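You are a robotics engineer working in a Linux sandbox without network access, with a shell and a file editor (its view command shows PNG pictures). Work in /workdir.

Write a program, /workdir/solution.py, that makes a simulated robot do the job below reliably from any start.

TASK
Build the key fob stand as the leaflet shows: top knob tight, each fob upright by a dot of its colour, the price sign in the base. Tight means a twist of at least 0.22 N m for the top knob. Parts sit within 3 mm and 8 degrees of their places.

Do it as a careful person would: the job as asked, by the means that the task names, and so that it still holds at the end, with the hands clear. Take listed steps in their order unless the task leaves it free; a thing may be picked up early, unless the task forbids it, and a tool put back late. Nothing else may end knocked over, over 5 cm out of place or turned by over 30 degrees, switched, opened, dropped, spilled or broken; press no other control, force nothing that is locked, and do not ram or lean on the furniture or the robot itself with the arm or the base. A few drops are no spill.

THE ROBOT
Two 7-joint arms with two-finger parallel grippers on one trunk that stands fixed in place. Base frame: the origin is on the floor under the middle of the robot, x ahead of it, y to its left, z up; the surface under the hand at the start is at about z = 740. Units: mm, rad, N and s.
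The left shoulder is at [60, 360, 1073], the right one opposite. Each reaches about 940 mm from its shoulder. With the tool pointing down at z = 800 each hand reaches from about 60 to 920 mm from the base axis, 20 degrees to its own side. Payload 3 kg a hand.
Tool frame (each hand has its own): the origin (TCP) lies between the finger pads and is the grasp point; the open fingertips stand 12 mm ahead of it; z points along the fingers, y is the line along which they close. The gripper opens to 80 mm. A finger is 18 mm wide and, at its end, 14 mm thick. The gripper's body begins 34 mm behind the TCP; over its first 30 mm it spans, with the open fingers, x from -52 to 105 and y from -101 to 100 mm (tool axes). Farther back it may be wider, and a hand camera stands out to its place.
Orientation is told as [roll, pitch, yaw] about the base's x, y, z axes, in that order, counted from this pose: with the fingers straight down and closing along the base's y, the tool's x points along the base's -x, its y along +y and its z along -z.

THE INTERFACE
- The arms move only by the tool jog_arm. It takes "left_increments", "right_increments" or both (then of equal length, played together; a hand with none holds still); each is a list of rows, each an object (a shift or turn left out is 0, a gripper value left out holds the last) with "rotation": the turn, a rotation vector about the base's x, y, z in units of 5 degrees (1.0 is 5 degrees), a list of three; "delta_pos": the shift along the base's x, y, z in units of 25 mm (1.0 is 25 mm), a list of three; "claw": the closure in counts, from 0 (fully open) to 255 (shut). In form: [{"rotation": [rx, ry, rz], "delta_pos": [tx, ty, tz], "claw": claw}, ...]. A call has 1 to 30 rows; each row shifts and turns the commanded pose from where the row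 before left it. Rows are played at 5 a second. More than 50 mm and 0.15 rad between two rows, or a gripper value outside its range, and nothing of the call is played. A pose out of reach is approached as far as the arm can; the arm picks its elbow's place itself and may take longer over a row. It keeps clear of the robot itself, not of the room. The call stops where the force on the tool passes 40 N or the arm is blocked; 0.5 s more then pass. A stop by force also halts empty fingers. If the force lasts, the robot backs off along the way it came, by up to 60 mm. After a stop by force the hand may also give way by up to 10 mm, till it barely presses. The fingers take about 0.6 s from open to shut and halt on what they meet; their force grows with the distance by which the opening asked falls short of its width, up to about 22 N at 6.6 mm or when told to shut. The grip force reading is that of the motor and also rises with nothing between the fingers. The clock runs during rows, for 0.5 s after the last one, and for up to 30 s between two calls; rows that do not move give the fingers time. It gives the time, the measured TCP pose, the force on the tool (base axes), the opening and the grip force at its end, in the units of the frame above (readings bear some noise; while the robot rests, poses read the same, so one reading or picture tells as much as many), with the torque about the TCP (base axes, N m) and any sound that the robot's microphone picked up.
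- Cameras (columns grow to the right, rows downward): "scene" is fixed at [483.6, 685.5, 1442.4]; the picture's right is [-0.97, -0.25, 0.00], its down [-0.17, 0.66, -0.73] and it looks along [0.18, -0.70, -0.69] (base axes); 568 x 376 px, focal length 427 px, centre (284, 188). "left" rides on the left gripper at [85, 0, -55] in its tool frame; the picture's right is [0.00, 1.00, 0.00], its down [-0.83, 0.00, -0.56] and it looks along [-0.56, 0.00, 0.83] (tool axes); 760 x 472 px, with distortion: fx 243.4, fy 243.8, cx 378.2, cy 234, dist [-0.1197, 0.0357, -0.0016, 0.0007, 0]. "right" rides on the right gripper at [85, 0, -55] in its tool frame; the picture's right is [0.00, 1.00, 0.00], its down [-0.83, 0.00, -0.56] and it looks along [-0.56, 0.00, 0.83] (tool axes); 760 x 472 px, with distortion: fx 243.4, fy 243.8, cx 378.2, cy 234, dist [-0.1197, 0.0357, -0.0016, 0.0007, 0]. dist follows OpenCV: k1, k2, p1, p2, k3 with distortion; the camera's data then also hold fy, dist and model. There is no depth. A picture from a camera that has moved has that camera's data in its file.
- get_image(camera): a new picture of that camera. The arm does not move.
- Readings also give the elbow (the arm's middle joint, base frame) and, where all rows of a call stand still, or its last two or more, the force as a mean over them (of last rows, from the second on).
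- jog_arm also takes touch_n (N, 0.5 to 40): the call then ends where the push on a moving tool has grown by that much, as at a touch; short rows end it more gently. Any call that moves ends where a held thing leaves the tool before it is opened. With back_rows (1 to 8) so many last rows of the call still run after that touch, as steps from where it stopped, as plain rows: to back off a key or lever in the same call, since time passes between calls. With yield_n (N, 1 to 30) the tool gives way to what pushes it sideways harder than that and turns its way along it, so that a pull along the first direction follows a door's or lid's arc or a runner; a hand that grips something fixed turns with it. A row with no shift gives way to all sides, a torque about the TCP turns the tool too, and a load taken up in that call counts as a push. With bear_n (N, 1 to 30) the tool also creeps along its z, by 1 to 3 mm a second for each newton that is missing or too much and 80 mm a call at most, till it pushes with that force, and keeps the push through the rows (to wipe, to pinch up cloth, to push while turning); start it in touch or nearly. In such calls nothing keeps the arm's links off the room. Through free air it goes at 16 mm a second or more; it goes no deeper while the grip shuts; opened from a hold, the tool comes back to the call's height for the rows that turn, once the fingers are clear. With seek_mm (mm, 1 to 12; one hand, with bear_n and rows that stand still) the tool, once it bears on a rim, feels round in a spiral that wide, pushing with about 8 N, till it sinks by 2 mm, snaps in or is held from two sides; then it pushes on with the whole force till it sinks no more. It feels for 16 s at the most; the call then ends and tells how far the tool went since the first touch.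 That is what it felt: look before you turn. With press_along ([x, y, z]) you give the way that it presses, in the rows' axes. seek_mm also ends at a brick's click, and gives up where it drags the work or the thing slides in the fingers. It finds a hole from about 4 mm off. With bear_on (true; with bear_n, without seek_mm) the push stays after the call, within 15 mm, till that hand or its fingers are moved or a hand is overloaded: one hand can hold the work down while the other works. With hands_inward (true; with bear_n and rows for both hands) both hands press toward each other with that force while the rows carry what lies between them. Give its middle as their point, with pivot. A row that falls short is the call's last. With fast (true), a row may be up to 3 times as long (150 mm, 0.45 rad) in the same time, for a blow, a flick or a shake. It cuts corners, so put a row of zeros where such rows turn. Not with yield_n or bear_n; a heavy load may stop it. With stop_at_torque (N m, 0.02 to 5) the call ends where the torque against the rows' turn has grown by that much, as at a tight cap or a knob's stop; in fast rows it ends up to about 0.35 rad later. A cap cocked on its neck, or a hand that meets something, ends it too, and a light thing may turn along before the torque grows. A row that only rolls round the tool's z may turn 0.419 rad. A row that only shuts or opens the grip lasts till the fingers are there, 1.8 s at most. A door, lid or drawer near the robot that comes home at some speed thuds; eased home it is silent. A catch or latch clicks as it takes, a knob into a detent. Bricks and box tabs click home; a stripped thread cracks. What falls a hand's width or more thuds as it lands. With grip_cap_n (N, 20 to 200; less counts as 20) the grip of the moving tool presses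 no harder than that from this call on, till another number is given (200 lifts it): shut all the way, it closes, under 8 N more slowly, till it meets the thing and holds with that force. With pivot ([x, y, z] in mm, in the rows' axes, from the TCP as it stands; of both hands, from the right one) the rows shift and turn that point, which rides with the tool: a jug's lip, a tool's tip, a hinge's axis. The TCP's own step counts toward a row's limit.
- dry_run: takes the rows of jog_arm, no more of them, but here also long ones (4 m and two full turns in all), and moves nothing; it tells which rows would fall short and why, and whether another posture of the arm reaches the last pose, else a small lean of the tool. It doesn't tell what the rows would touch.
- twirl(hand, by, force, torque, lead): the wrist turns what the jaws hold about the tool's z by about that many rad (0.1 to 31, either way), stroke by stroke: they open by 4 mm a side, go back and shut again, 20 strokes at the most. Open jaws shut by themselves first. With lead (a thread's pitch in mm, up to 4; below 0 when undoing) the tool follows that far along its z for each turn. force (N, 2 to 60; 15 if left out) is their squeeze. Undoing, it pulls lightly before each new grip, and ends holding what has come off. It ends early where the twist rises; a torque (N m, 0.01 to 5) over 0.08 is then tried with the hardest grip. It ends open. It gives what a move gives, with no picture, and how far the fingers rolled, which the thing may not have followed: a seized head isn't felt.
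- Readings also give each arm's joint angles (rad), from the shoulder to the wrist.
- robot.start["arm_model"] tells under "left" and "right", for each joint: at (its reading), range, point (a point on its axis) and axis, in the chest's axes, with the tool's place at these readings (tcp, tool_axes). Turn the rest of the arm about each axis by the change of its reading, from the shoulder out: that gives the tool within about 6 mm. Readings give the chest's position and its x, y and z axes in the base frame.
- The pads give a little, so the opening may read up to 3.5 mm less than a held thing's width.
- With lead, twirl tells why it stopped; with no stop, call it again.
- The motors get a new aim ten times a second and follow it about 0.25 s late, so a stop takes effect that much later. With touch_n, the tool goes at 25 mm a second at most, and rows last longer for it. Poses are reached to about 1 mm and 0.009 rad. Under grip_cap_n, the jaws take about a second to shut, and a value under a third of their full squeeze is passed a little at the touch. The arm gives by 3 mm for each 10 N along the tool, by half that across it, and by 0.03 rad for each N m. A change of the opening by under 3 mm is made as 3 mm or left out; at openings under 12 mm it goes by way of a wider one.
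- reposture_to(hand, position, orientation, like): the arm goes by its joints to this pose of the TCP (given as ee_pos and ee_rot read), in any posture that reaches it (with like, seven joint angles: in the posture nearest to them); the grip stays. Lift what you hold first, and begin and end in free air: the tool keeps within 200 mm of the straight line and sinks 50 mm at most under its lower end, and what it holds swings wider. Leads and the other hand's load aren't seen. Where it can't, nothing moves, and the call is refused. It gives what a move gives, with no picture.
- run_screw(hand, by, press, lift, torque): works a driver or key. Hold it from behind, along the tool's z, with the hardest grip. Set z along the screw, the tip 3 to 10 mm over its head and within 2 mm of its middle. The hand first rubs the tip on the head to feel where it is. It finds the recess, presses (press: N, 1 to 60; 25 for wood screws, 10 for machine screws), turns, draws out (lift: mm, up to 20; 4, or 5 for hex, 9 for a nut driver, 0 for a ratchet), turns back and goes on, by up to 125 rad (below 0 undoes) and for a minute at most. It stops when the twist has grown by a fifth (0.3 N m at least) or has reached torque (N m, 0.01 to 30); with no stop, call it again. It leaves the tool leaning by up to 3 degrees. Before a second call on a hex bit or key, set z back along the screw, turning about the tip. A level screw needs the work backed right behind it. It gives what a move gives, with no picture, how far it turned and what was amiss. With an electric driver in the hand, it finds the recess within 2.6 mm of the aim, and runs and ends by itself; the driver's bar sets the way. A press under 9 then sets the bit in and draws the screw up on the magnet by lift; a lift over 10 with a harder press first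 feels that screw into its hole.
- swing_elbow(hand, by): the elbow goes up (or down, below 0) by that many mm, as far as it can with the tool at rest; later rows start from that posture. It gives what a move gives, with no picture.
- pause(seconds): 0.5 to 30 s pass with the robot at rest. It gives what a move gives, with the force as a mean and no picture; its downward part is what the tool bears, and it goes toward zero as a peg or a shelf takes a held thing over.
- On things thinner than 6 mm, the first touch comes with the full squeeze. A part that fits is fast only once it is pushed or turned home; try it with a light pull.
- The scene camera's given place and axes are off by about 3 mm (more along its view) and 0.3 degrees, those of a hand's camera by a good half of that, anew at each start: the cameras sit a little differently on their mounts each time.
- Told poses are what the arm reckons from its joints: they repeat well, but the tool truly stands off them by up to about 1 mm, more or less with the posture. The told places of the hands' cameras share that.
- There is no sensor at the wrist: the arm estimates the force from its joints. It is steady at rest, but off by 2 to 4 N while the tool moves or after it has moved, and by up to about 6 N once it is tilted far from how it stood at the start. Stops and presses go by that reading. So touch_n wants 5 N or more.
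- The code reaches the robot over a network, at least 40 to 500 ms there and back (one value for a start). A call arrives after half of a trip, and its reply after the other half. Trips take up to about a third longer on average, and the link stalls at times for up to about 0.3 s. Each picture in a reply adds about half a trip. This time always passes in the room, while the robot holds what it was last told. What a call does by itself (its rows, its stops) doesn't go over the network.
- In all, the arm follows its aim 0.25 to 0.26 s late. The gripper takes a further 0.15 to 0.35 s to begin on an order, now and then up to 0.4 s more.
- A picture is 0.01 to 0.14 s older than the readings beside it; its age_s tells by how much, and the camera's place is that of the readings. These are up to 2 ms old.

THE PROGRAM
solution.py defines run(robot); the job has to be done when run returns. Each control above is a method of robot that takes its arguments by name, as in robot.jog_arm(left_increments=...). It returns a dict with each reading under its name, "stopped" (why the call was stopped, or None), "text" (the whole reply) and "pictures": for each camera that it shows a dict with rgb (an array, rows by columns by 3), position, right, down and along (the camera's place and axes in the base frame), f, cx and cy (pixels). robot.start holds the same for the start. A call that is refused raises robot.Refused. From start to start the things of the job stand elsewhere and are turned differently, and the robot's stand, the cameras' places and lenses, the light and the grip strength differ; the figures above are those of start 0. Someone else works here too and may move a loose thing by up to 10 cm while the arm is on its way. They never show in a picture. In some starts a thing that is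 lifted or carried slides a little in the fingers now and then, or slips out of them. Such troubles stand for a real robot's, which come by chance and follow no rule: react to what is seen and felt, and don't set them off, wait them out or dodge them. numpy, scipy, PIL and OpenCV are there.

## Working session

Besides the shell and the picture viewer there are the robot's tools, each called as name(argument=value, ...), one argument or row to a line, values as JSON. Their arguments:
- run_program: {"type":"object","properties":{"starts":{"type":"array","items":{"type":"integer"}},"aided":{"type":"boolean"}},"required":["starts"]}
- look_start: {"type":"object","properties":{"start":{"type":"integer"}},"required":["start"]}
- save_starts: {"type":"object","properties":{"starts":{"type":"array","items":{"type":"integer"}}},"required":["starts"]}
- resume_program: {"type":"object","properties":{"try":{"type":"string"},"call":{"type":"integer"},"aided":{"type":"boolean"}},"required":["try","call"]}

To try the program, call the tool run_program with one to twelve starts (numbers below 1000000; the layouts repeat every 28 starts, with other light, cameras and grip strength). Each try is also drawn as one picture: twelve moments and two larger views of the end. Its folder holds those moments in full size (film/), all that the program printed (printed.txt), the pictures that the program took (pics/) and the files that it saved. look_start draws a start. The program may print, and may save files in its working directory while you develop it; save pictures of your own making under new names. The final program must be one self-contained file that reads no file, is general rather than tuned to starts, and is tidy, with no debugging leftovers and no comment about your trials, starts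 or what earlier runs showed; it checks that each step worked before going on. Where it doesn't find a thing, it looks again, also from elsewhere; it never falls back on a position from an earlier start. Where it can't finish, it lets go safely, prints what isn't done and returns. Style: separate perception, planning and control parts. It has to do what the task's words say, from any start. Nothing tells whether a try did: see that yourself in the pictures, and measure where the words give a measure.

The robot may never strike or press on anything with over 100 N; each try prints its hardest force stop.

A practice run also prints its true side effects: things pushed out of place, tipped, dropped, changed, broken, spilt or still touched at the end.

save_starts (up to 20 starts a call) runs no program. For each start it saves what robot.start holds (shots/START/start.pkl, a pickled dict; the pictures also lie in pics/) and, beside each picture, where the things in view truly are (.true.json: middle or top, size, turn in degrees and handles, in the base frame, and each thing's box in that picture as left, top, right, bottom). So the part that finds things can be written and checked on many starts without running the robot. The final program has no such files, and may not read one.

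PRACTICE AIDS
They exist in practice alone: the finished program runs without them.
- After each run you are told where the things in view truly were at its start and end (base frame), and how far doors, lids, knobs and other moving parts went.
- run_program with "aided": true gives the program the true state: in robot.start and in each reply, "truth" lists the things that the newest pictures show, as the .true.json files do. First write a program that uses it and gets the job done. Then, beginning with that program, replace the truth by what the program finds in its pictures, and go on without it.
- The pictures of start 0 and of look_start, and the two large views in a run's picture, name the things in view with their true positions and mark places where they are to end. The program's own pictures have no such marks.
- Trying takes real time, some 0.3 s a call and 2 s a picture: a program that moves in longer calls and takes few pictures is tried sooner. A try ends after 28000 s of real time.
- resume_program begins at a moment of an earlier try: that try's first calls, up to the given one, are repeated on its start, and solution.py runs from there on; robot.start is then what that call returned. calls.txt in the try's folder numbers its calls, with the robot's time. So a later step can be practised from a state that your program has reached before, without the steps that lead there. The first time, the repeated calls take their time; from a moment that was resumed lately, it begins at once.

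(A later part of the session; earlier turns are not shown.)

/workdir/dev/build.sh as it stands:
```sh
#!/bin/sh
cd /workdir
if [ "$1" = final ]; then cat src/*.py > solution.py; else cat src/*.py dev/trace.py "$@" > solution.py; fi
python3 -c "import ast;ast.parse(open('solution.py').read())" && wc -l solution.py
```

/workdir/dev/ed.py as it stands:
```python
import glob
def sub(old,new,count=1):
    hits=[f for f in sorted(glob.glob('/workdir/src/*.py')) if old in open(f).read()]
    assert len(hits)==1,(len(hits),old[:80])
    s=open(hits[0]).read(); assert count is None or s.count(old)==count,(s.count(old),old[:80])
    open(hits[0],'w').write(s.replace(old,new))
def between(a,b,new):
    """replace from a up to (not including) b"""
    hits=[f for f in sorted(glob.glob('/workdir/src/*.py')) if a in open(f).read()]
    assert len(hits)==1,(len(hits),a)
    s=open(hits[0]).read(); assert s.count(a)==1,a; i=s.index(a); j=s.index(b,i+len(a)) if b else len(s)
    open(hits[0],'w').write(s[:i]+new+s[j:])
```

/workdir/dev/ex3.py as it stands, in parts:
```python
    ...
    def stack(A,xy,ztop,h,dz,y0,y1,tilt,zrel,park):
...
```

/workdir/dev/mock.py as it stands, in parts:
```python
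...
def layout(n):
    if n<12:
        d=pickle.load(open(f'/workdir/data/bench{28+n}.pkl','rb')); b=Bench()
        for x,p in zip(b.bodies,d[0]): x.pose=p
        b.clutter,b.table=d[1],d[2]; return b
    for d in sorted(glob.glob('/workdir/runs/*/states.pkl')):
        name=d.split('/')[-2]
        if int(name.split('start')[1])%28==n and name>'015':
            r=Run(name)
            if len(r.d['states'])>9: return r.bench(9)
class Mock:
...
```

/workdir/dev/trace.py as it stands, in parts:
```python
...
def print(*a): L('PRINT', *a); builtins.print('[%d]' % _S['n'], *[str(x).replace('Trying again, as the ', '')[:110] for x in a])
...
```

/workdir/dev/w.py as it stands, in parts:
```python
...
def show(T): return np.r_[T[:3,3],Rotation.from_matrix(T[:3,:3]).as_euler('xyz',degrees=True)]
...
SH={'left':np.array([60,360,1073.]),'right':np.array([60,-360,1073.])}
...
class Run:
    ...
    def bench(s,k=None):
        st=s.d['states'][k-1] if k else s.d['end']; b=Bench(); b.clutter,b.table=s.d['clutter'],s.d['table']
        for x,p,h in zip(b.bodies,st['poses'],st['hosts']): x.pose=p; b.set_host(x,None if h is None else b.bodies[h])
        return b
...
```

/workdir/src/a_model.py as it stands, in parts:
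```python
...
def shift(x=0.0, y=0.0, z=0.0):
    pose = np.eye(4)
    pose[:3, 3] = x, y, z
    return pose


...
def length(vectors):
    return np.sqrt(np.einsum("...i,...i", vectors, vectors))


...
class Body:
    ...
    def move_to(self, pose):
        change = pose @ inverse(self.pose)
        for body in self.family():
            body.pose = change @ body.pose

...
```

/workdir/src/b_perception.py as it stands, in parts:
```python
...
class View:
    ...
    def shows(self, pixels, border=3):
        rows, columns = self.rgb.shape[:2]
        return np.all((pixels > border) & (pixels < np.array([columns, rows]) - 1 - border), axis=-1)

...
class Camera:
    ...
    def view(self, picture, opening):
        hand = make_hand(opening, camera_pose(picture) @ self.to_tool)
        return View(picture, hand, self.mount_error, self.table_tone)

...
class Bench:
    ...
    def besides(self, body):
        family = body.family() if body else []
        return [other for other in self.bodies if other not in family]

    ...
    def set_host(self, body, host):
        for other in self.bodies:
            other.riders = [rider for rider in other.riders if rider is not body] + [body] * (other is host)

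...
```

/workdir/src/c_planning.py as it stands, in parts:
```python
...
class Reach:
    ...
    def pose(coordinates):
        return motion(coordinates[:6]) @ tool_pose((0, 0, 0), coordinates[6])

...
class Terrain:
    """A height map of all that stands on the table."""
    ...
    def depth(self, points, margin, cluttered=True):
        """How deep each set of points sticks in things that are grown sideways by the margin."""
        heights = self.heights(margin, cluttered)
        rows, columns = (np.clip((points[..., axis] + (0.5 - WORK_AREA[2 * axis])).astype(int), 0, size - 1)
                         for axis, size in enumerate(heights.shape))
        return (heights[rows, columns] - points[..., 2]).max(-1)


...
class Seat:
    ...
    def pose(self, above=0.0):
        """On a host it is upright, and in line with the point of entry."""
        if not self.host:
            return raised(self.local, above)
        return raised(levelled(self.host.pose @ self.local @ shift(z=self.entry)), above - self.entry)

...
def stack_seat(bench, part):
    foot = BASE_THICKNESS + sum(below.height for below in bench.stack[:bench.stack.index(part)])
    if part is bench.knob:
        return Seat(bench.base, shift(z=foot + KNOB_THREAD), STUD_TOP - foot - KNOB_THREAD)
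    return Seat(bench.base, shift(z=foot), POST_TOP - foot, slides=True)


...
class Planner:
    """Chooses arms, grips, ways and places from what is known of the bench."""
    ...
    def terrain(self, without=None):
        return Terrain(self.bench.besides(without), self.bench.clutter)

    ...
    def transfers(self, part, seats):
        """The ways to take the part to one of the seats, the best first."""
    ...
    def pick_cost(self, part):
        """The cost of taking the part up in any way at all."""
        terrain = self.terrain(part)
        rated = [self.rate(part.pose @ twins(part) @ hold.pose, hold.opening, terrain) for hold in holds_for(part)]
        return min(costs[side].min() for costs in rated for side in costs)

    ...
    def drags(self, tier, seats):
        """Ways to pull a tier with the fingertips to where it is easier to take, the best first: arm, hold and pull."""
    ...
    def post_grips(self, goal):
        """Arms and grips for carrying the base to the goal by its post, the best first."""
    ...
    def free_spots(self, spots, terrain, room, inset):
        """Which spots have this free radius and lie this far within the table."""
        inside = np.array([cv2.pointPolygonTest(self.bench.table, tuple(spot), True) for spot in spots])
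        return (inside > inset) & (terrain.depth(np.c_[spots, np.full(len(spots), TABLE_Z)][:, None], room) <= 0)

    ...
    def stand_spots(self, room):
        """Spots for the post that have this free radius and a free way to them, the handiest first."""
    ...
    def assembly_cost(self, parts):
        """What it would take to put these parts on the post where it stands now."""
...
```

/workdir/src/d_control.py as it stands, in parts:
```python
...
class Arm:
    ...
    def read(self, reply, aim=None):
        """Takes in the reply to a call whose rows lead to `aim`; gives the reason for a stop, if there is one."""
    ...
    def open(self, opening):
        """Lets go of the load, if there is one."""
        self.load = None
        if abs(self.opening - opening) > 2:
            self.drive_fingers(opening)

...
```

```bash
cd /workdir && cat src/b_perception.py
```

```text
# =============================================================================
# Perception
# =============================================================================

CELL = 3.0
SIGHTED, SUPPORTED = 0.42, 0.38     # the least score of a sighting, and the least support of a fit
RESTING_BONUS = 0.06    # a part is likelier to lie or stand than to lean
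# How far a thing may be off, along and about each axis.
ROUGH, FINE, LYING = (2.5, 2.5, 1, 0.2, 0.2, 2.5), (1, 1, 0.4, 0.1, 0.1, 1.5), (2.5, 2.5, 0, 0, 0, 5)
WORK_AREA = (330.0, 1140.0, -690.0, 750.0)
TONE_WEIGHTS = np.array([1 / 0.45, 1 / 0.08, 1 / 0.1], np.float32)


def camera_pose(picture):
    left, _, right = np.linalg.svd(np.array([picture["right"], picture["down"], picture["along"]], float))
    pose = shift(*picture["position"])
    pose[:3, :3] = (left @ right).T
    return pose


def odds_of_colours(tones):
    """For each colour, how likely each of these tones is to be that colour."""
    odds = np.array([(1 + length((tones - mean) / spread) ** 2 / 8) ** -5
                     for mean, spread in zip(TONE_MEANS, TONE_SPREADS)])
    odds /= odds.sum(0) + 0.002
    odds[[COLOURS.index("walnut"), COLOURS.index("beech")]] += odds[HOLLOW]
    return odds


class View:
    """One picture of a hand camera, with the hand that took it."""

    def __init__(self, picture, hand, mount_error=np.zeros(3), table_tone=np.zeros(3)):
        pose = camera_pose(picture)
        self.axes = pose[:3, :3].T
        self.origin = pose[:3, 3] + hand.pose[:3, :3] @ mount_error
        self.focal = np.array([picture["f"], picture.get("fy", picture["f"])])
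        self.centre = np.array([picture["cx"], picture["cy"]])
        self.distortion = np.array(picture.get("dist", np.zeros(5)), float)
        self.hand = hand
        self.rgb = cv2.GaussianBlur(np.asarray(picture["rgb"], np.float32), (0, 0), 0.6)
        self.table_tone = np.float32(table_tone)

    def project(self, points):
        """Pixel of each point; points that the lens cannot see land far outside the picture."""
        local = (points - self.origin) @ self.axes.T
        depth = np.maximum(local[..., 2], 1.0)
        x, y = np.clip(local[..., 0] / depth, -9, 9), np.clip(local[..., 1] / depth, -9, 9)
        k1, k2, p1, p2, k3 = self.distortion
        r2 = x * x + y * y
        gain = 1 + r2 * (k1 + r2 * (k2 + r2 * k3))
        bent = np.stack([x * gain + 2 * p1 * x * y + p2 * (r2 + 2 * x * x),
                         y * gain + 2 * p2 * x * y + p1 * (r2 + 2 * y * y)], -1)
        return bent * self.focal + self.centre

    def shows(self, pixels, border=3):
        rows, columns = self.rgb.shape[:2]
        return np.all((pixels > border) & (pixels < np.array([columns, rows]) - 1 - border), axis=-1)

    def tones(self, rgb):
        red, green, blue = np.moveaxis(np.log(np.maximum(rgb, 0) + 4), -1, 0)
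        return np.stack([(red + green + blue) / 3, red - green, green - blue], -1) - self.table_tone

    @cached_property
    def colour_odds(self):
        return odds_of_colours(self.tones(self.rgb))

    def render(self, bodies, colours=()):
        """Pictures of how far away the bodies are, and of where they show each colour; both a little wide."""
        rows, columns = self.rgb.shape[:2]
        pixels = np.stack(np.meshgrid(np.arange(1, columns + 1, 3), np.arange(1, rows + 1, 3)), -1)
        flat = cv2.undistortPoints(((pixels - self.centre) / self.focal).reshape(-1, 1, 2), np.eye(3), self.distortion)
        scene = Scene(bodies)
        depth, solid = scene.cast(self.origin, unit(np.c_[flat[:, 0], np.ones(len(flat))]) @ self.axes)
        nearness, *shown = (ndimage.maximum_filter(np.float32(layer).reshape(pixels.shape[:2]), 3)
                            .repeat(3, 0).repeat(3, 1)[:rows, :columns]
                            for layer in [-depth] + [scene.colours[solid] == colour for colour in colours])
        return -nearness, shown

    @cached_property
    def behind_hand(self):
        return np.uint8(np.isfinite(self.render([self.hand])[0]))


class Camera:
    """A hand's camera. It learns how it sits on its mount from the finger pads that it sees."""

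    def __init__(self, picture, tool):
        self.to_tool = inverse(camera_pose(picture)) @ tool
        self.mount_error, self.table_tone = np.zeros(3), np.zeros(3)

    def view(self, picture, opening):
        hand = make_hand(opening, camera_pose(picture) @ self.to_tool)
        return View(picture, hand, self.mount_error, self.table_tone)

    def calibrate(self, shots):
        """`shots` are pictures of the table, each with the opening of the fingers."""
        errors, tones = [], []
        for picture, opening in shots:
            pads = make_pads(opening, camera_pose(picture) @ self.to_tool)
            view = View(picture, Body("no hand", [], pose=pads.pose))
            pose, support = fit(pads, [view], [], (4, 4, 4, 0, 0, 0), pads.pose)
            errors.append((support, -apply(inverse(pads.pose), pose[:3, 3])))
            xs, ys = np.mgrid[520:900:6, -200:200:6]
            pixels = view.project(np.stack([xs, ys + 0.6 * view.origin[1], np.full(xs.shape, TABLE_Z)], -1))
            tones.append(view.tones(sample(view.rgb, pixels))[view.shows(pixels)])
        best = max(support for support, _ in errors)
        self.mount_error = np.median([error for support, error in errors if support >= 0.85 * best], 0)
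        tones = np.vstack(tones)
        self.table_tone = np.percentile(tones, 30, axis=0)
        for _ in range(5):
            apart = length(tones[:, 1:] - self.table_tone[1:])
            self.table_tone = np.median(tones[apart <= np.percentile(apart, 40)], 0)


def sample(image, pixels, how=cv2.INTER_LINEAR):
    return cv2.remap(image, pixels.astype(np.float32), None, how, borderMode=cv2.BORDER_REPLICATE)


@dataclass
class Edges:
    """Points on a model's visible edges, and the edges of the picture found across each of them."""
    points: np.ndarray
    gradient: np.ndarray    # pixels across the edge for each mm that the point moves
    offsets: np.ndarray     # of the three likeliest picture edges, in pixels
    quality: np.ndarray     # 0 to 1: how well their change of colour agrees with the model's


def visible_edges(view, bodies, scene):
    """Points and tangents of the edges with a different colour on each side, and those colours."""
    points, tangents = [], []
    for body in bodies:
        eye = apply(inverse(body.pose), view.origin)
        for solid in body.solids:
            if solid.colour != UNKNOWN:
                local, along = solid.edges(3 * length(eye - solid.frame[:3, 3]) / view.focal[0], eye)
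                points.append(apply(body.pose, local))
                tangents.append(along @ body.pose[:3, :3].T)
    points, tangents = np.vstack(points), np.vstack(tangents)
    sight, distance = unit(points - view.origin), length(points - view.origin)
    across = unit(np.cross(tangents, sight))
    rays = sight + np.array([-2, -0.2, 0.2, 2])[:, None, None] * across / view.focal[0]
    depth, solid = (found.reshape(4, -1) for found in scene.cast(view.origin, unit(rays).reshape(-1, 3)))
    colour = scene.colours[solid]
    keep = (view.shows(view.project(points), 8) & (colour != UNKNOWN).all(0) & (depth[1:3].min(0) > distance - 4)
            & (colour[0] == colour[1]) & (colour[1] != colour[2]) & (colour[2] == colour[3]))
    return points[keep], tangents[keep], colour[0, keep], colour[3, keep]


def measure_edges(view, bodies, scene, reach):
    """Looks up to `reach` mm to either side of each visible edge of the bodies."""
    points, tangents, before, after = visible_edges(view, bodies, scene)
    if not len(points):
        return Edges(*[np.zeros((0, 3))] * 4)
    pixels = view.project(points)
    along = unit(view.project(points + 0.1 * tangents) - pixels)
    normal = np.c_[along[:, 1], -along[:, 0]]
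    gradient = np.stack([((view.project(points + 0.1 * axis) - pixels) * normal).sum(1) * 10
                         for axis in np.eye(3)], 1)
    span = np.ceil(np.clip(reach * np.percentile(length(gradient), 80), 3, 30)) + 2
    steps = np.arange(-span, span + 0.1, 0.5)
    line = pixels[:, None] + steps[:, None] * normal[:, None]
    profile = np.mean([sample(view.rgb, line + aside * along[:, None], cv2.INTER_CUBIC) for aside in (-1, 0, 1)], 0)
    slope = length(profile[:, 4:-2] - profile[:, 2:-4])
    low, middle, high = slope[:, :-2], slope[:, 1:-1], slope[:, 2:]
    offsets = steps[4:-4] + 0.25 * (low - high) / np.minimum(low + high - 2 * middle, -1e-6)
    tones = view.tones(profile) * TONE_WEIGHTS
    wanted = (TONE_MEANS[after] - TONE_MEANS[before]) * TONE_WEIGHTS
    agreement = np.einsum("nsc,nc->ns", tones[:, 8:] - tones[:, :-8], wanted / (wanted ** 2).sum(1)[:, None])
    peak = middle >= ndimage.maximum_filter1d(slope, 7, axis=1)[:, 1:-1]
    quality = np.clip(agreement / 0.45, 0, 1) ** 2 * peak * (middle > 2)
    best = np.argsort(np.abs(steps[4:-4]) * 0.3 / span - quality, axis=1)[:, :3]
    quality = np.take_along_axis(quality, best, 1)
    return Edges(points, gradient, np.take_along_axis(offsets, best, 1) * (quality > 0), quality)


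def solve_edges(edges, frame, spread, so_far, window):
    """The small motion, in `frame`, that lays the model's edges on those found, and how well each lies."""
    pull = edges.gradient @ frame[:3, :3]
    jacobian = np.c_[pull, np.radians(np.cross(apply(inverse(frame), edges.points), pull))]
    prior = np.diag(1 / np.maximum(spread, 1e-3) ** 2)
    step, weight = np.zeros(6), np.zeros(len(pull))
    for width in np.geomspace(max(window, 0.6), 0.6, 12):
        miss = (edges.offsets - (jacobian @ step)[:, None]) / width
        likely = edges.quality * np.exp(-0.5 * miss ** 2)
        likely /= likely.sum(1, keepdims=True) + 0.1
        weight, trust = likely.sum(1), 1 / max(width, 1.0) ** 2
        step = np.linalg.solve(trust * jacobian.T @ (weight[:, None] * jacobian) + prior,
                               trust * jacobian.T @ (likely * edges.offsets).sum(1) - prior @ so_far)
    return step, weight


def fit(body, views, others, spread, frame=None):
    """Fits a body and its riders to the pictures, without moving it.

    `spread` tells how far it may be off along and about the axes of `frame` (by default those of
    the base, at the body). Gives the pose and the share of the visible edges that bear it out.
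    """
    family, start, spread = body.family(), body.pose, np.array(spread, float)
    frame = shift(*start[:3, 3]) if frame is None else frame
    others = [other for other in others if other not in family]
    total, reach, weight = np.zeros(6), 2 * spread[:3].max() + 1, ()
    for _ in range(5):
        found = [measure_edges(view, family, Scene(family + others + [view.hand]), reach) for view in views]
        edges = Edges(*(np.vstack([getattr(one, name) for one in found]) for name in Edges.__annotations__))
        if len(edges.points) < 8:
            weight = ()
            break
        step, weight = solve_edges(edges, frame, spread, total, reach * np.median(length(edges.gradient)) / 2)
        total += step
        body.move_to(frame @ motion(total) @ inverse(frame) @ start)
        reach = max(reach / 3, 1.5)
        if length(step) < 0.25:
            break
    pose = body.pose
    body.move_to(start)
    return pose, float(np.mean(weight)) if len(weight) else 0.0


class TopView:
    """Several pictures laid over one grid of the table, at any height."""

    def __init__(self, views, area=WORK_AREA, cell=CELL):
        self.views, self.cell = views, cell
        self.grid = np.stack(np.mgrid[area[0]:area[1]:cell, area[2]:area[3]:cell], -1)
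        self._sights, self._layers = {}, {}

    def sights(self, z):
        """For each picture: the pixel of each cell, its distance, and whether it is in sight."""
        if z not in self._sights:
            points = np.dstack([self.grid, np.full(self.grid.shape[:2], z)])
            self._sights[z] = []
            for view in self.views:
                pixels = np.float32(view.project(points))
                seen = view.shows(pixels) & (sample(view.behind_hand, pixels, cv2.INTER_NEAREST) == 0)
                self._sights[z].append((view, pixels, np.float32(length(points - view.origin)), seen))
        return self._sights[z]

    def layer(self, z, colour):
        """How likely each cell at that height is to be of that colour, and how likely not to be."""
        if (z, colour) not in self._layers:
            total, weights, least = 0.0, 1e-6, 1.0
            for view, pixels, distance, seen in self.sights(z):
                odds, weight = sample(view.colour_odds[colour], pixels), seen * (300 / distance) ** 3
                total, weights = total + weight * odds, weights + weight
                least = np.where(seen, np.minimum(least, odds), least)
            self._layers[z, colour] = np.float32(total / weights), np.float32(1 - (least + total / weights) / 2)
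        return self._layers[z, colour]

    def probes(self, body):
        """Cells, counted from the body's origin: a weighted group within each colour, and one around it."""
        scene, origin = Scene(body.family()), body.pose[:3, 3]
        span = int((length(scene.centres - origin) + length(scene.half)).max() / self.cell) + 4
        cells = np.stack(np.mgrid[-span:span + 1, -span:span + 1], -1)
        rays = unit(np.dstack([cells * self.cell, np.full(cells.shape[:2], -1e5)])).reshape(-1, 3)
        depth, solid = scene.cast(origin + 1e5 * UP, rays)
        level = 4 * np.round(np.maximum(scene.centres[solid, 2], origin[2] + 1e5 + depth * rays[:, 2] - 4) / 4)
        gap, nearest = ndimage.distance_transform_edt(solid.reshape(cells.shape[:2]) < 0, self.cell, True, True)
        colour, level = (a.reshape(gap.shape)[tuple(nearest)] for a in (scene.colours[solid], level))

        def choose(mask, outside):
            chosen = tuple(np.random.default_rng(0).permutation(np.argwhere(mask))[:20].T)
            return [(*probe, outside) for probe in zip(cells[chosen], level[chosen], colour[chosen])]

        within = []
        for one in set(colour.ravel()) - {UNKNOWN, *HOLLOW}:
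            inset = ndimage.distance_transform_edt((colour == one) & (gap == 0))
            group = choose((inset > 0) & (np.abs(inset - min(2, inset.max())) < 0.7), False)
            within.append((group, np.sqrt((inset > 0).sum())))
        return within, choose((np.abs(gap - 6) < 2) & (colour != UNKNOWN), True)

    def vote(self, probes):
        total = np.zeros(self.grid.shape[:2], np.float32)
        rows, columns = total.shape
        for (down, right), z, colour, outside in probes:
            total[max(-down, 0):max(rows - down, 0), max(-right, 0):max(columns - right, 0)] += \
                self.layer(z, colour)[outside][max(down, 0):max(rows + down, 0), max(right, 0):max(columns + right, 0)]
        return total / len(probes)

    def proposals(self, body, attitudes):
        """The likeliest poses of the body: one of the attitudes, shifted over the table."""
< truncated lines 282-350 >
....palette)
            likeness = np.minimum(view.colour_odds[self.palette] / at_best, 1)
            self.layers.append((view, depth, likeness * (2 - np.array(explained)) - 1))

    def evidence(self, points, colours):
        """For each picture: from -1 to 1, whether it shows these colours at the points; and the way to its lens."""
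        for view, depth, gains in self.layers:
            pixels, sight = view.project(points), view.origin - points
            seen = view.shows(pixels)
            columns, rows = np.moveaxis(np.where(seen[..., None], pixels + 0.5, 0).astype(int), -1, 0)
            yield gains[colours, rows, columns] * (seen & (length(sight) < depth[rows, columns] + 4)), unit(sight)

    def scores(self, poses):
        """The area, in all pictures, that bears out each pose of the part's middle; and the whole area."""
        points, normals = placed(poses, self.points), self.normals @ poses[:, :3, :3].transpose(0, 2, 1)
        score, area = 0.0, 0.0
        for gains, sight in self.evidence(points, self.colours):
            facing = np.maximum(np.einsum("npi,npi->np", normals, sight), 0)
            score = score + (facing * np.where(points[..., 2] < TABLE_Z - 3, -1, gains)).sum(1)
            area = area + facing.sum(1)
        return score, area

    def patches(self, area):
        """Points at which the pictures agree on a patch of the part's main colour."""
        levels = TABLE_Z + np.array([5, 12, 20, 30, 42, 54, 66, 82, 100, 125, 150, 175, 205])
        grid = np.stack(np.meshgrid(np.arange(*area[:2], 5), np.arange(*area[2:], 5), levels, indexing="ij"), -1)
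        main = np.searchsorted(self.palette, self.part.solids[0].colour)
        votes = ndimage.gaussian_filter(sum(gains for gains, _ in self.evidence(grid, main)),
                                        (self.part.solids[0].half[1] / 14,) * 2 + (0,))
        peaks = (votes == ndimage.maximum_filter(votes, (13, 13, 5))) & (votes > max(0.4 * votes.max(), 0))
        return grid[peaks][np.argsort(-votes[peaks])[:4]]

    def climb(self, point):
        """The poses near this point that explain most, found by trial from many attitudes."""
        random = np.random.default_rng(0)

        def jolted(poses, distance, angle):
            poses = poses.copy()
            poses[:, :3, 3] += random.normal(0, distance, (len(poses), 3))
            poses[:, :3, :3] @= Rotation.from_rotvec(random.normal(0, angle, (len(poses), 3)), degrees=True).as_matrix()
            return poses

        lying = [turn("y", 90) @ turn("z", roll) for roll in (0, 90)]
        poses = np.array([shift(*point) @ turn("z", heading) @ attitude
                          for heading in range(0, 360, 3) for attitude in (np.eye(4), *lying)])
        poses = np.vstack([jolted(poses, 7, 5), jolted(poses, 7, 30)])
        for count, size in zip(np.geomspace(60, 6, 24).astype(int), np.geomspace(5, 0.5, 24)):
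            poses = poses[np.argsort(-self.scores(poses)[0])[:count]]
            trials = np.array([poses] + [jolted(poses, size, 3 * size) for _ in range(240 // count)])
            best = self.scores(trials.reshape(-1, 4, 4))[0].reshape(-1, count).argmax(0)
            poses = trials[best, np.arange(count)]
        return poses

    def proposals(self, area):
        for poses in map(self.climb, self.patches(area)):
            score, whole = self.scores(poses)
            poses = poses[score > 0.2 * whole] @ shift(z=-self.part.height / 2)
            if self.part.symmetry == 90:
                poses = [pose @ turn("z", angle) for pose in poses[:1] for angle in range(0, 90, 8)]
            elif self.part.flat:
                poses = [*poses, *self.turned_round(poses[:3])]
            yield from poses

    def turned_round(self, pose):
        """The pose in which the coloured body of the part lies end for end."""
        return pose @ shift(z=self.points[:, 2].min() + self.points[:, 2].max()) @ end_for_end(self.part)

    def sighting(self, pose, spread, bonus=0.0):
        """The pose as fitted to the pictures, after a score from 0 to 1."""
        trial = replace(self.part, pose=pose, riders=[])
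        pose, support = fit(trial, self.views, self.others, spread, shift(*trial.middle))
        score, whole = self.scores((pose @ shift(z=trial.height / 2))[None])
        return float(np.sqrt(max(score[0] / whole[0], 0) * support)) + bonus, pose

    def telltales_seen(self, pose):
        """Above zero where the pictures show the part's dark marks at this pose, below where they lack them."""
        total = 0.0
        for (view, depth, _), (*points, normal) in itertools.product(self.layers, self.part.telltales):
            points = apply(pose, np.array(points))
            pixels, sight = np.int32(np.round(view.project(points))), view.origin - points[0]
            facing = unit(sight) @ pose[:3, :3] @ normal
            if facing > 0.3 and view.shows(pixels).all() and depth[pixels[:, 1], pixels[:, 0]].min() > length(sight) - 15:
                dark, plain = (view.tones(view.rgb[y - 2:y + 3, x - 2:x + 3])[..., 0].min() for x, y in pixels)
                total += facing * (min(plain - dark, 0.5) - 0.25)
        return total

    def right_way_round(self, pose):
        return max((pose, self.turned_round(pose)), key=self.telltales_seen)


def end_for_end(part):
    return shift(z=part.height) @ turn("y", 180)


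def righted(part, pose, square=False):
    """A round part gets a level y axis and, if it may, its top end up. `square` makes its steepest axis plumb."""
    axes = pose[:3, :3]
    if not part.symmetry:
        axis = axes[:, 2] * (-1 if part.reversible and axes[2, 2] < 0 else 1)
        across = unit(np.cross(UP, axis) + (0, 1e-6, 0))
        axes = np.c_[np.cross(across, axis), across, axis]
    if square:
        steepest = axes[:, np.argmax(np.abs(axes[2]))]
        axes = Rotation.align_vectors(UP, steepest * np.sign(steepest[2]))[0].as_matrix() @ axes
    pose = shift(*apply(pose, UP * part.height / 2))
    pose[:3, :3] = axes
    return pose @ shift(z=-part.height / 2)


def standing(body):
    """The attitudes in which a body can stand on the table."""
    return [shift(z=TABLE_Z) @ turn("z", angle) for angle in np.arange(0, body.symmetry or 1, 6)]


def presence(body, views, others, least=0.0):
    """From 0 to 1: do the colours bear out that the body is there? None unless that share of it is in sight."""
    others = [other for other in others if other is not body]
    points, with_it, without_it = body.surface(max(body.solids[0].half) / 7), [], []
    for view in views:
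        pixels, rays = view.project(points), unit(points - view.origin)
        scenes = Scene(others + [view.hand, body]), Scene(others + [view.hand])
        there, gone = (scene.colours[scene.cast(view.origin, rays)[1]] for scene in scenes)
        telling = view.shows(pixels) & (there != gone) & (gone != UNKNOWN) & ~np.isin(there, [UNKNOWN, *HOLLOW])
        columns, rows = np.round(pixels[telling]).astype(int).T
        with_it.extend(view.colour_odds[there[telling], rows, columns])
        without_it.extend(view.colour_odds[gone[telling], rows, columns])
    in_sight = len(with_it) >= max(12, least * len(points))
    return float(np.mean(np.array(with_it) > np.maximum(without_it, 0.2))) if in_sight else None


def outline(points):
    return cv2.convexHull(np.float32(points[:, :2]))[:, 0]


class Bench:
    """What is known of the things on the table."""

    def __init__(self):
        self.base, self.rack, self.holder = make_base(), make_rack(), make_holder()
        self.stack = [make_sleeve("short sleeve", "walnut", 20), make_tier("large tier", 190),
                      make_sleeve("long sleeve", "walnut", 54), make_tier("small tier", 112),
                      make_sleeve("orange sleeve", "orange", 44), make_knob()]
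        self.knob, self.fobs, self.sign = self.stack[-1], list(self.rack.riders), self.holder.riders[0]
        self.parts = [*self.stack, *self.fobs, self.sign]
        self.bodies = [self.base, self.rack, self.holder, *self.parts]
        self.clutter = []       # outlines of strange things, each with the height of its top
        self.table = None       # an outline within which there surely is table

    def named(self, name):
        return next(body for body in self.bodies if body.name == name)

    def besides(self, body):
        family = body.family() if body else []
        return [other for other in self.bodies if other not in family]

    def host_of(self, body):
        return next((host for host in self.bodies if body in host.riders), None)

    def whole_of(self, body):
        host = self.host_of(body)
        return self.whole_of(host) if host else body

    def set_host(self, body, host):
        for other in self.bodies:
            other.riders = [rider for rider in other.riders if rider is not body] + [body] * (other is host)

    def survey(self, views):
        """Finds all things, the big ones and the surest first; returns those that it cannot find."""
        top, found = TopView(views), []
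        things = [self.base, self.rack, self.holder, *self.stack]
        for round_ones in (False, True):
            known = [body for thing in found for body in thing.family()]
            sightings = [(score, pose, body) for body in things if (body.symmetry == 0) == round_ones
                         for score, pose in top.sightings(body, standing(body), known)]
            for score, pose, body in sorted(sightings, key=lambda sighting: -sighting[0]):
                taken = any(length(pose[:3, 3] - other.pose[:3, 3]) < 28 for other in found)
                if score > SIGHTED and body not in found and not taken:
                    body.move_to(pose)
                    found.append(body)
        if len(found) == len(things):
            self.table = outline(np.vstack([thing.surface(10) for thing in things]))
            self.map_clutter(views)
        return [thing for thing in things if thing not in found]

    def map_clutter(self, views):
        top = TopView(views, cell=6)
        heights = top.clutter(self.bodies)
        # A flat patch of strange colour looks tall as well, but a rack is set up with room for a hand.
        for body in [*self.fobs, self.sign]:
            heights[length(top.grid - body.pose[:2, 3]) < 135] = 0
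        self.clutter = [(top.grid[contour[:, 0, 1], contour[:, 0, 0]], TABLE_Z + height)
                        for height in np.unique(heights[heights > 0])
                        for contour in cv2.findContours(np.uint8(heights >= height), cv2.RETR_EXTERNAL,
                                                        cv2.CHAIN_APPROX_SIMPLE)[0]]

    def refine(self, body, views):
        """Measures a body that is about where it is thought to be; tells whether it is there."""
        pose, support = fit(body, views, self.bodies, LYING if body.tipped else FINE if self.host_of(body) else ROUGH)
        if support >= SUPPORTED:
            body.move_to(pose)
        return support >= SUPPORTED

    def sits(self, part, view):
        """Whether a part is seen where it is thought to be; by its colour, if it shows no edges there."""
        pose, support = fit(part, [view], self.bodies, (1, 1, 3, 1, 1, 2))
        if not support:
            return (presence(part, [view], self.bodies) or 0) > 0.6
        offset, spin = step_between(part.pose, pose)
        return support >= SUPPORTED and length(offset) < 5.5 and length(spin) < 7

    def missing(self, view):
        """The loose parts that the picture shows to be gone from their places."""
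        shares = {part: presence(part, [view], self.bodies, 0.3) for part in self.parts if not self.host_of(part)}
        return [part for part, share in shares.items() if share is not None and share < 0.1]

    def grip_seen(self, part, view, grip):
        """The grip as the picture shows it, or None where a flat part has swung too far to be made out."""
        frame = levelled(view.hand.pose)
        pose, support = fit(part, [view], self.bodies, (0.3, 0.3, 3, 0.3, 0.3, 0.3), frame)
        swung, swung_support = fit(part, [view], self.bodies, (2, 0.3, 3, 0.3, 5, 0.5), frame)
        if swung_support > support + 0.15:
            pose, support = swung, swung_support
        offset, spin = step_between(part.pose, pose)
        if support >= SUPPORTED and (part.flat or max(length(offset), length(spin)) > 2.5):
            return inverse(pose) @ view.hand.pose
        return None if part.flat else grip

    def search(self, body, views, around, radius):
        """Looks for a body around a point; tells whether it is found."""
        area = np.clip(np.repeat(around[:2], 2) + np.array([-1, 1, -1, 1]) * radius,
                       np.repeat(WORK_AREA[::2], 2), np.repeat(WORK_AREA[1::2], 2))
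        sightings = [] if body.flat else TopView(views, area).sightings(body, standing(body), self.besides(body))
        if body in self.parts:
            sightings = self.hunt(body, views, area, [pose for _, pose in sightings[:2]])
        score, pose = max(sightings + [(0, None)], key=lambda sighting: sighting[0])
        if score < SIGHTED:
            return False
        if body in self.parts:
            pose, host = self.resting(body, righted(body, pose), 0)
            self.set_host(body, host)
        body.move_to(pose)
        return True

    def hunt(self, part, views, area, likely):
        """Sightings of a part in any attitude. One in which it lies or stands squarely is preferred."""
        hunt = Hunt(part, views, self.besides(part))
        free = [hunt.sighting(pose, (2, 2, 2, 6, 6, 6)) for pose in hunt.proposals(area)]
        likely = likely + [self.resting(part, righted(part, pose, square=True), 6)[0] for _, pose in free]
        square = [hunt.sighting(pose, LYING, RESTING_BONUS) for pose in likely]
        if self.host_of(part) and not part.tipped:
            square.append(hunt.sighting(part.pose, FINE, 2 * RESTING_BONUS))
        leaning = [(score, pose) for score, pose in free if np.abs(righted(part, pose)[2, :3]).max() < 0.99]
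        return [(score, hunt.right_way_round(pose)) for score, pose in leaning + square
                if replace(part, pose=pose).surface(8)[:, 2].min() > TABLE_Z - 5]

    def resting(self, part, pose, gap):
        """The pose brought up out of what is under the part, or down on it by at most `gap`; and what that is."""
        trial, floor, host = replace(part, pose=pose), TABLE_Z, None
        for other in self.besides(part):
            depth = Scene([other]).cast(trial.middle, -UP[None])[0][0]
            if other.symmetry and not other.flat and depth < 40 and trial.middle[2] - depth > floor:
                floor, host = trial.middle[2] - depth, other
        height = trial.surface(4)[:, 2].min() - floor
        on_post = length((trial.middle - self.base.middle)[:2]) < 8
        return raised(pose, -height * (-5 < height < gap)), self.base if on_post else host
```

```bash
cd /workdir && grep -v " jog \| dry \|feel" runs/mock26/log.txt | cut -c1-200 | head -20; ls -d runs/*start54 runs/*start26 2>/dev/null; grep "better_spot\|choose" runs/031_start82/log.txt | cut -c1-200 | head -8;  grep "better_spot\|choose" runs/*start54/log.txt | cut -c1-220 | head -8
```

```text
   0   500  > survey
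   0   500  = better_spot [short sleeve,large tier,long sleeve,..6] -> None
   4     3  = choose -> T(right short sleeve c2.9 pick[ 624.6 -117.4  758.    -0.    15.   135. ] place[ 811.1 -158.3  926.8    0.    15.   133.1] drop145)
  16    26  = better_spot [large tier,long sleeve,small tier,..5] -> [ 721.1 -108.3]
  17    26  > shift_stand right H([  0.   0. 184.] z[ 0.   0.7 -0.7] w14+14) [ 721.1 -108.3  740.    -0.     0.   -16.9]
  26    44  = better_spot [large tier,long sleeve,small tier,..5] -> None
  26    44  = choose -> None
  26    44  = choose -> None
  26    44  PRINT Trying again, as no arm can take the large tier to its place.
  26    44  PRINT Stopped, as dead end.
  26    44  > finish
  28    47  PRINT Not done: large tier not in place, long sleeve not in place, small tier not in place, orange sleeve not in place, knob not in place, red fob not in place, red fob not in place, red f
runs/021_start54
  20    36  = better_spot [short sleeve,large tier,long sleeve,..6] -> None
  23    47  = choose -> T(right short sleeve c2.9 pick[ 625.2 -118.3  758.    -0.    15.   135. ] place[ 811.5 -158.7  926.8    0.    15.   133.2] drop145)
  39    84  = better_spot [large tier,long sleeve,small tier,..5] -> [741.8 -76.4]
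  53   123  = better_spot [large tier,long sleeve,small tier,..5] -> None
  57   136  = choose -> T(left large tier c5.1 pick[ 881.3   97.5  772.     0.    38.  -164.7] place[ 741.   -77.1  921.2    0.    38.  -166.7] drop105)
  77   182  = better_spot [long sleeve,small tier,orange sleeve,..4] -> None
  81   187  = choose -> T(right long sleeve c0.9 pick[ 612.5 -208.   788.    -0.    -0.    -0. ] place[739.9 -76.  926.2   0.    0.   -1.7] drop65)
  97   221  = better_spot [small tier,orange sleeve,knob] -> None
  44    77  = better_spot [short sleeve,large tier,long sleeve,..6] -> None
  46    77  = choose -> T(right short sleeve c2.9 pick[ 624.3 -117.3  758.    -0.    15.   135. ] place[ 811.  -158.2  926.8    0.    15.   133.1] drop145)
  62   121  = better_spot [large tier,long sleeve,small tier,..5] -> [742.7 -78.1]
  78   166  = better_spot [large tier,long sleeve,small tier,..5] -> None
  81   177  = choose -> T(left large tier c5.4 pick[ 882.6   98.1  772.    -0.    45.  -165. ] place[ 742.9  -78.4  910.1    0.    45.  -167.2] drop95)
 102   222  = better_spot [long sleeve,small tier,orange sleeve,..4] -> None
 105   227  = choose -> T(right long sleeve c0.9 pick[ 611.4 -207.   788.    -0.     0.    90. ] place[743.4 -78.  926.8   0.    0.   87.9] drop65)
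 121   261  = better_spot [small tier,orange sleeve,knob] -> None
```

```bash
cd /workdir && cat > tmp/t.py <<'EOF'
exec(open('/workdir/dev/w.py').read())
for name,k in (('021_start54',9),('031_start82',12)):
    r=Run(name); B=r.bench(k); P=Planner(B,SH); base=B.base
    s=B.stack[0]; s.move_to(stack_seat(B,s).pose()); B.set_host(s,base)
    start=base.pose; parts=B.stack[1:]
    print(name,show(start),show(parts[0].pose),'now',P.assembly_cost(parts), 'clutter',len(B.clutter))
    for spot in P.stand_spots(0)[:10]:
        base.move_to(shift(*(spot-start[:2,3]))@start)
        T=P.transfers(parts[0],[stack_seat(B,parts[0])])
        print(spot,'%.1f'%P.assembly_cost(parts),len(P.post_grips(start)),[(t.side,round(t.cost,1)) for t in T[:2]],P.pick_cost(parts[0]))
    base.move_to(start)
EOF
python3 tmp/t.py
```

```text
021_start54 [ 811.07 -158.29  740.     -0.      0.    -16.92] [-0. -0.  0.  0.  0.  0.] now 157.38868309141546 clutter 53
[ 791.07 -178.29] 156.1 16 [] inf
[ 761.07 -138.29] 154.3 16 [] inf
[ 721.07 -108.29] 154.1 16 [] inf
[761.07 -78.29] 154.4 16 [] inf
[ 801.07 -108.29] 164.9 16 [] inf
[831.07 -68.29] 166.2 13 [] inf
031_start82 [ 811.8  -156.35  740.16    0.16   -0.21  -16.94] [881.25  97.52 740.     0.     0.    75.3 ] now 23.577635212239933 clutter 60
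[ 781.8  -156.35] 12.0 16 [('left', np.float64(7.1)), ('left', np.float64(7.3))] 1.5403169893390756
[ 741.8  -126.35] 9.4 16 [('left', np.float64(5.1)), ('left', np.float64(5.2))] 1.5403169893390536
[741.8  -76.35] 9.2 16 [('left', np.float64(5.1)), ('left', np.float64(5.3))] 1.5403169893390536
[ 791.8  -106.35] 10.2 16 [('left', np.float64(5.5)), ('left', np.float64(5.7))] 1.5403169893390651
[831.8  -76.35] 22.8 13 [('left', np.float64(6.7)), ('left', np.float64(7.0))] 1.5403169893390651
```

```bash
cd /workdir && cat > tmp/e1.py <<'EOF'
exec(open('/workdir/dev/ed.py').read())
sub('''            if facing > 0.3 and view.shows(pixels).all() and depth[pixels[:, 1], pixels[:, 0]].min() > length(sight) - 15:
''','''            in_sight = view.shows(pixels).all() and depth[pixels[:, 1], pixels[:, 0]].min() > length(sight) - 15
            if facing > 0.3 and in_sight:
''')
EOF
python3 tmp/e1.py
sed -i "s/if len(r.d\['states'\])>9: return r.bench(9)/if len(r.d['states'])>9 and all(x.pose[2,3]>700 for x in r.bench(9).bodies): return r.bench(9)/" dev/mock.py
cat > dev/mc.py <<'EOF'
__name__='x'
exec(open('/workdir/dev/mock.py').read())
print=builtins.print
rng=np.random.default_rng(0); tot={}; bad={}
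for n in range(28):
    B=layout(n)
    if B is None: continue
    P=Planner(B,SH); out=[]
    for part in B.stack:
        start=part.pose; T=P.terrain(part); R=round(part.solids[0].half[0]); k=0
        for _ in range(60):
            a=rng.uniform(0,2*np.pi); d=rng.uniform(50,100)*np.array([np.cos(a),np.sin(a)]); xy=start[:2,3]+d
            if not P.free_spots(xy[None],Terrain(B.besides(part),[]),R+15,-1e9)[0] or xy[0]<520+R: continue
            part.move_to(shift(*d)@start); k+=1; tot[part.name]=tot.get(part.name,0)+1
            if not np.isfinite(P.pick_cost(part)) and not ('tier' in part.name and P.drags(part,[stack_seat(B,part)])):
                bad[part.name]=bad.get(part.name,0)+1; out.append((part.name,xy.round().tolist(),round(min(length(xy-s[:2]) for s in SH.values()))))
            if k>=10: break
        part.move_to(stack_seat(B,part).pose()); B.set_host(part,B.base)
    print(n,out,flush=True)
print(tot,bad)
EOF
(python3 dev/mc.py > tmp/mc.txt 2>&1 &); dev/build.sh; cp -r src src_041
```

```text
2397 solution.py
```

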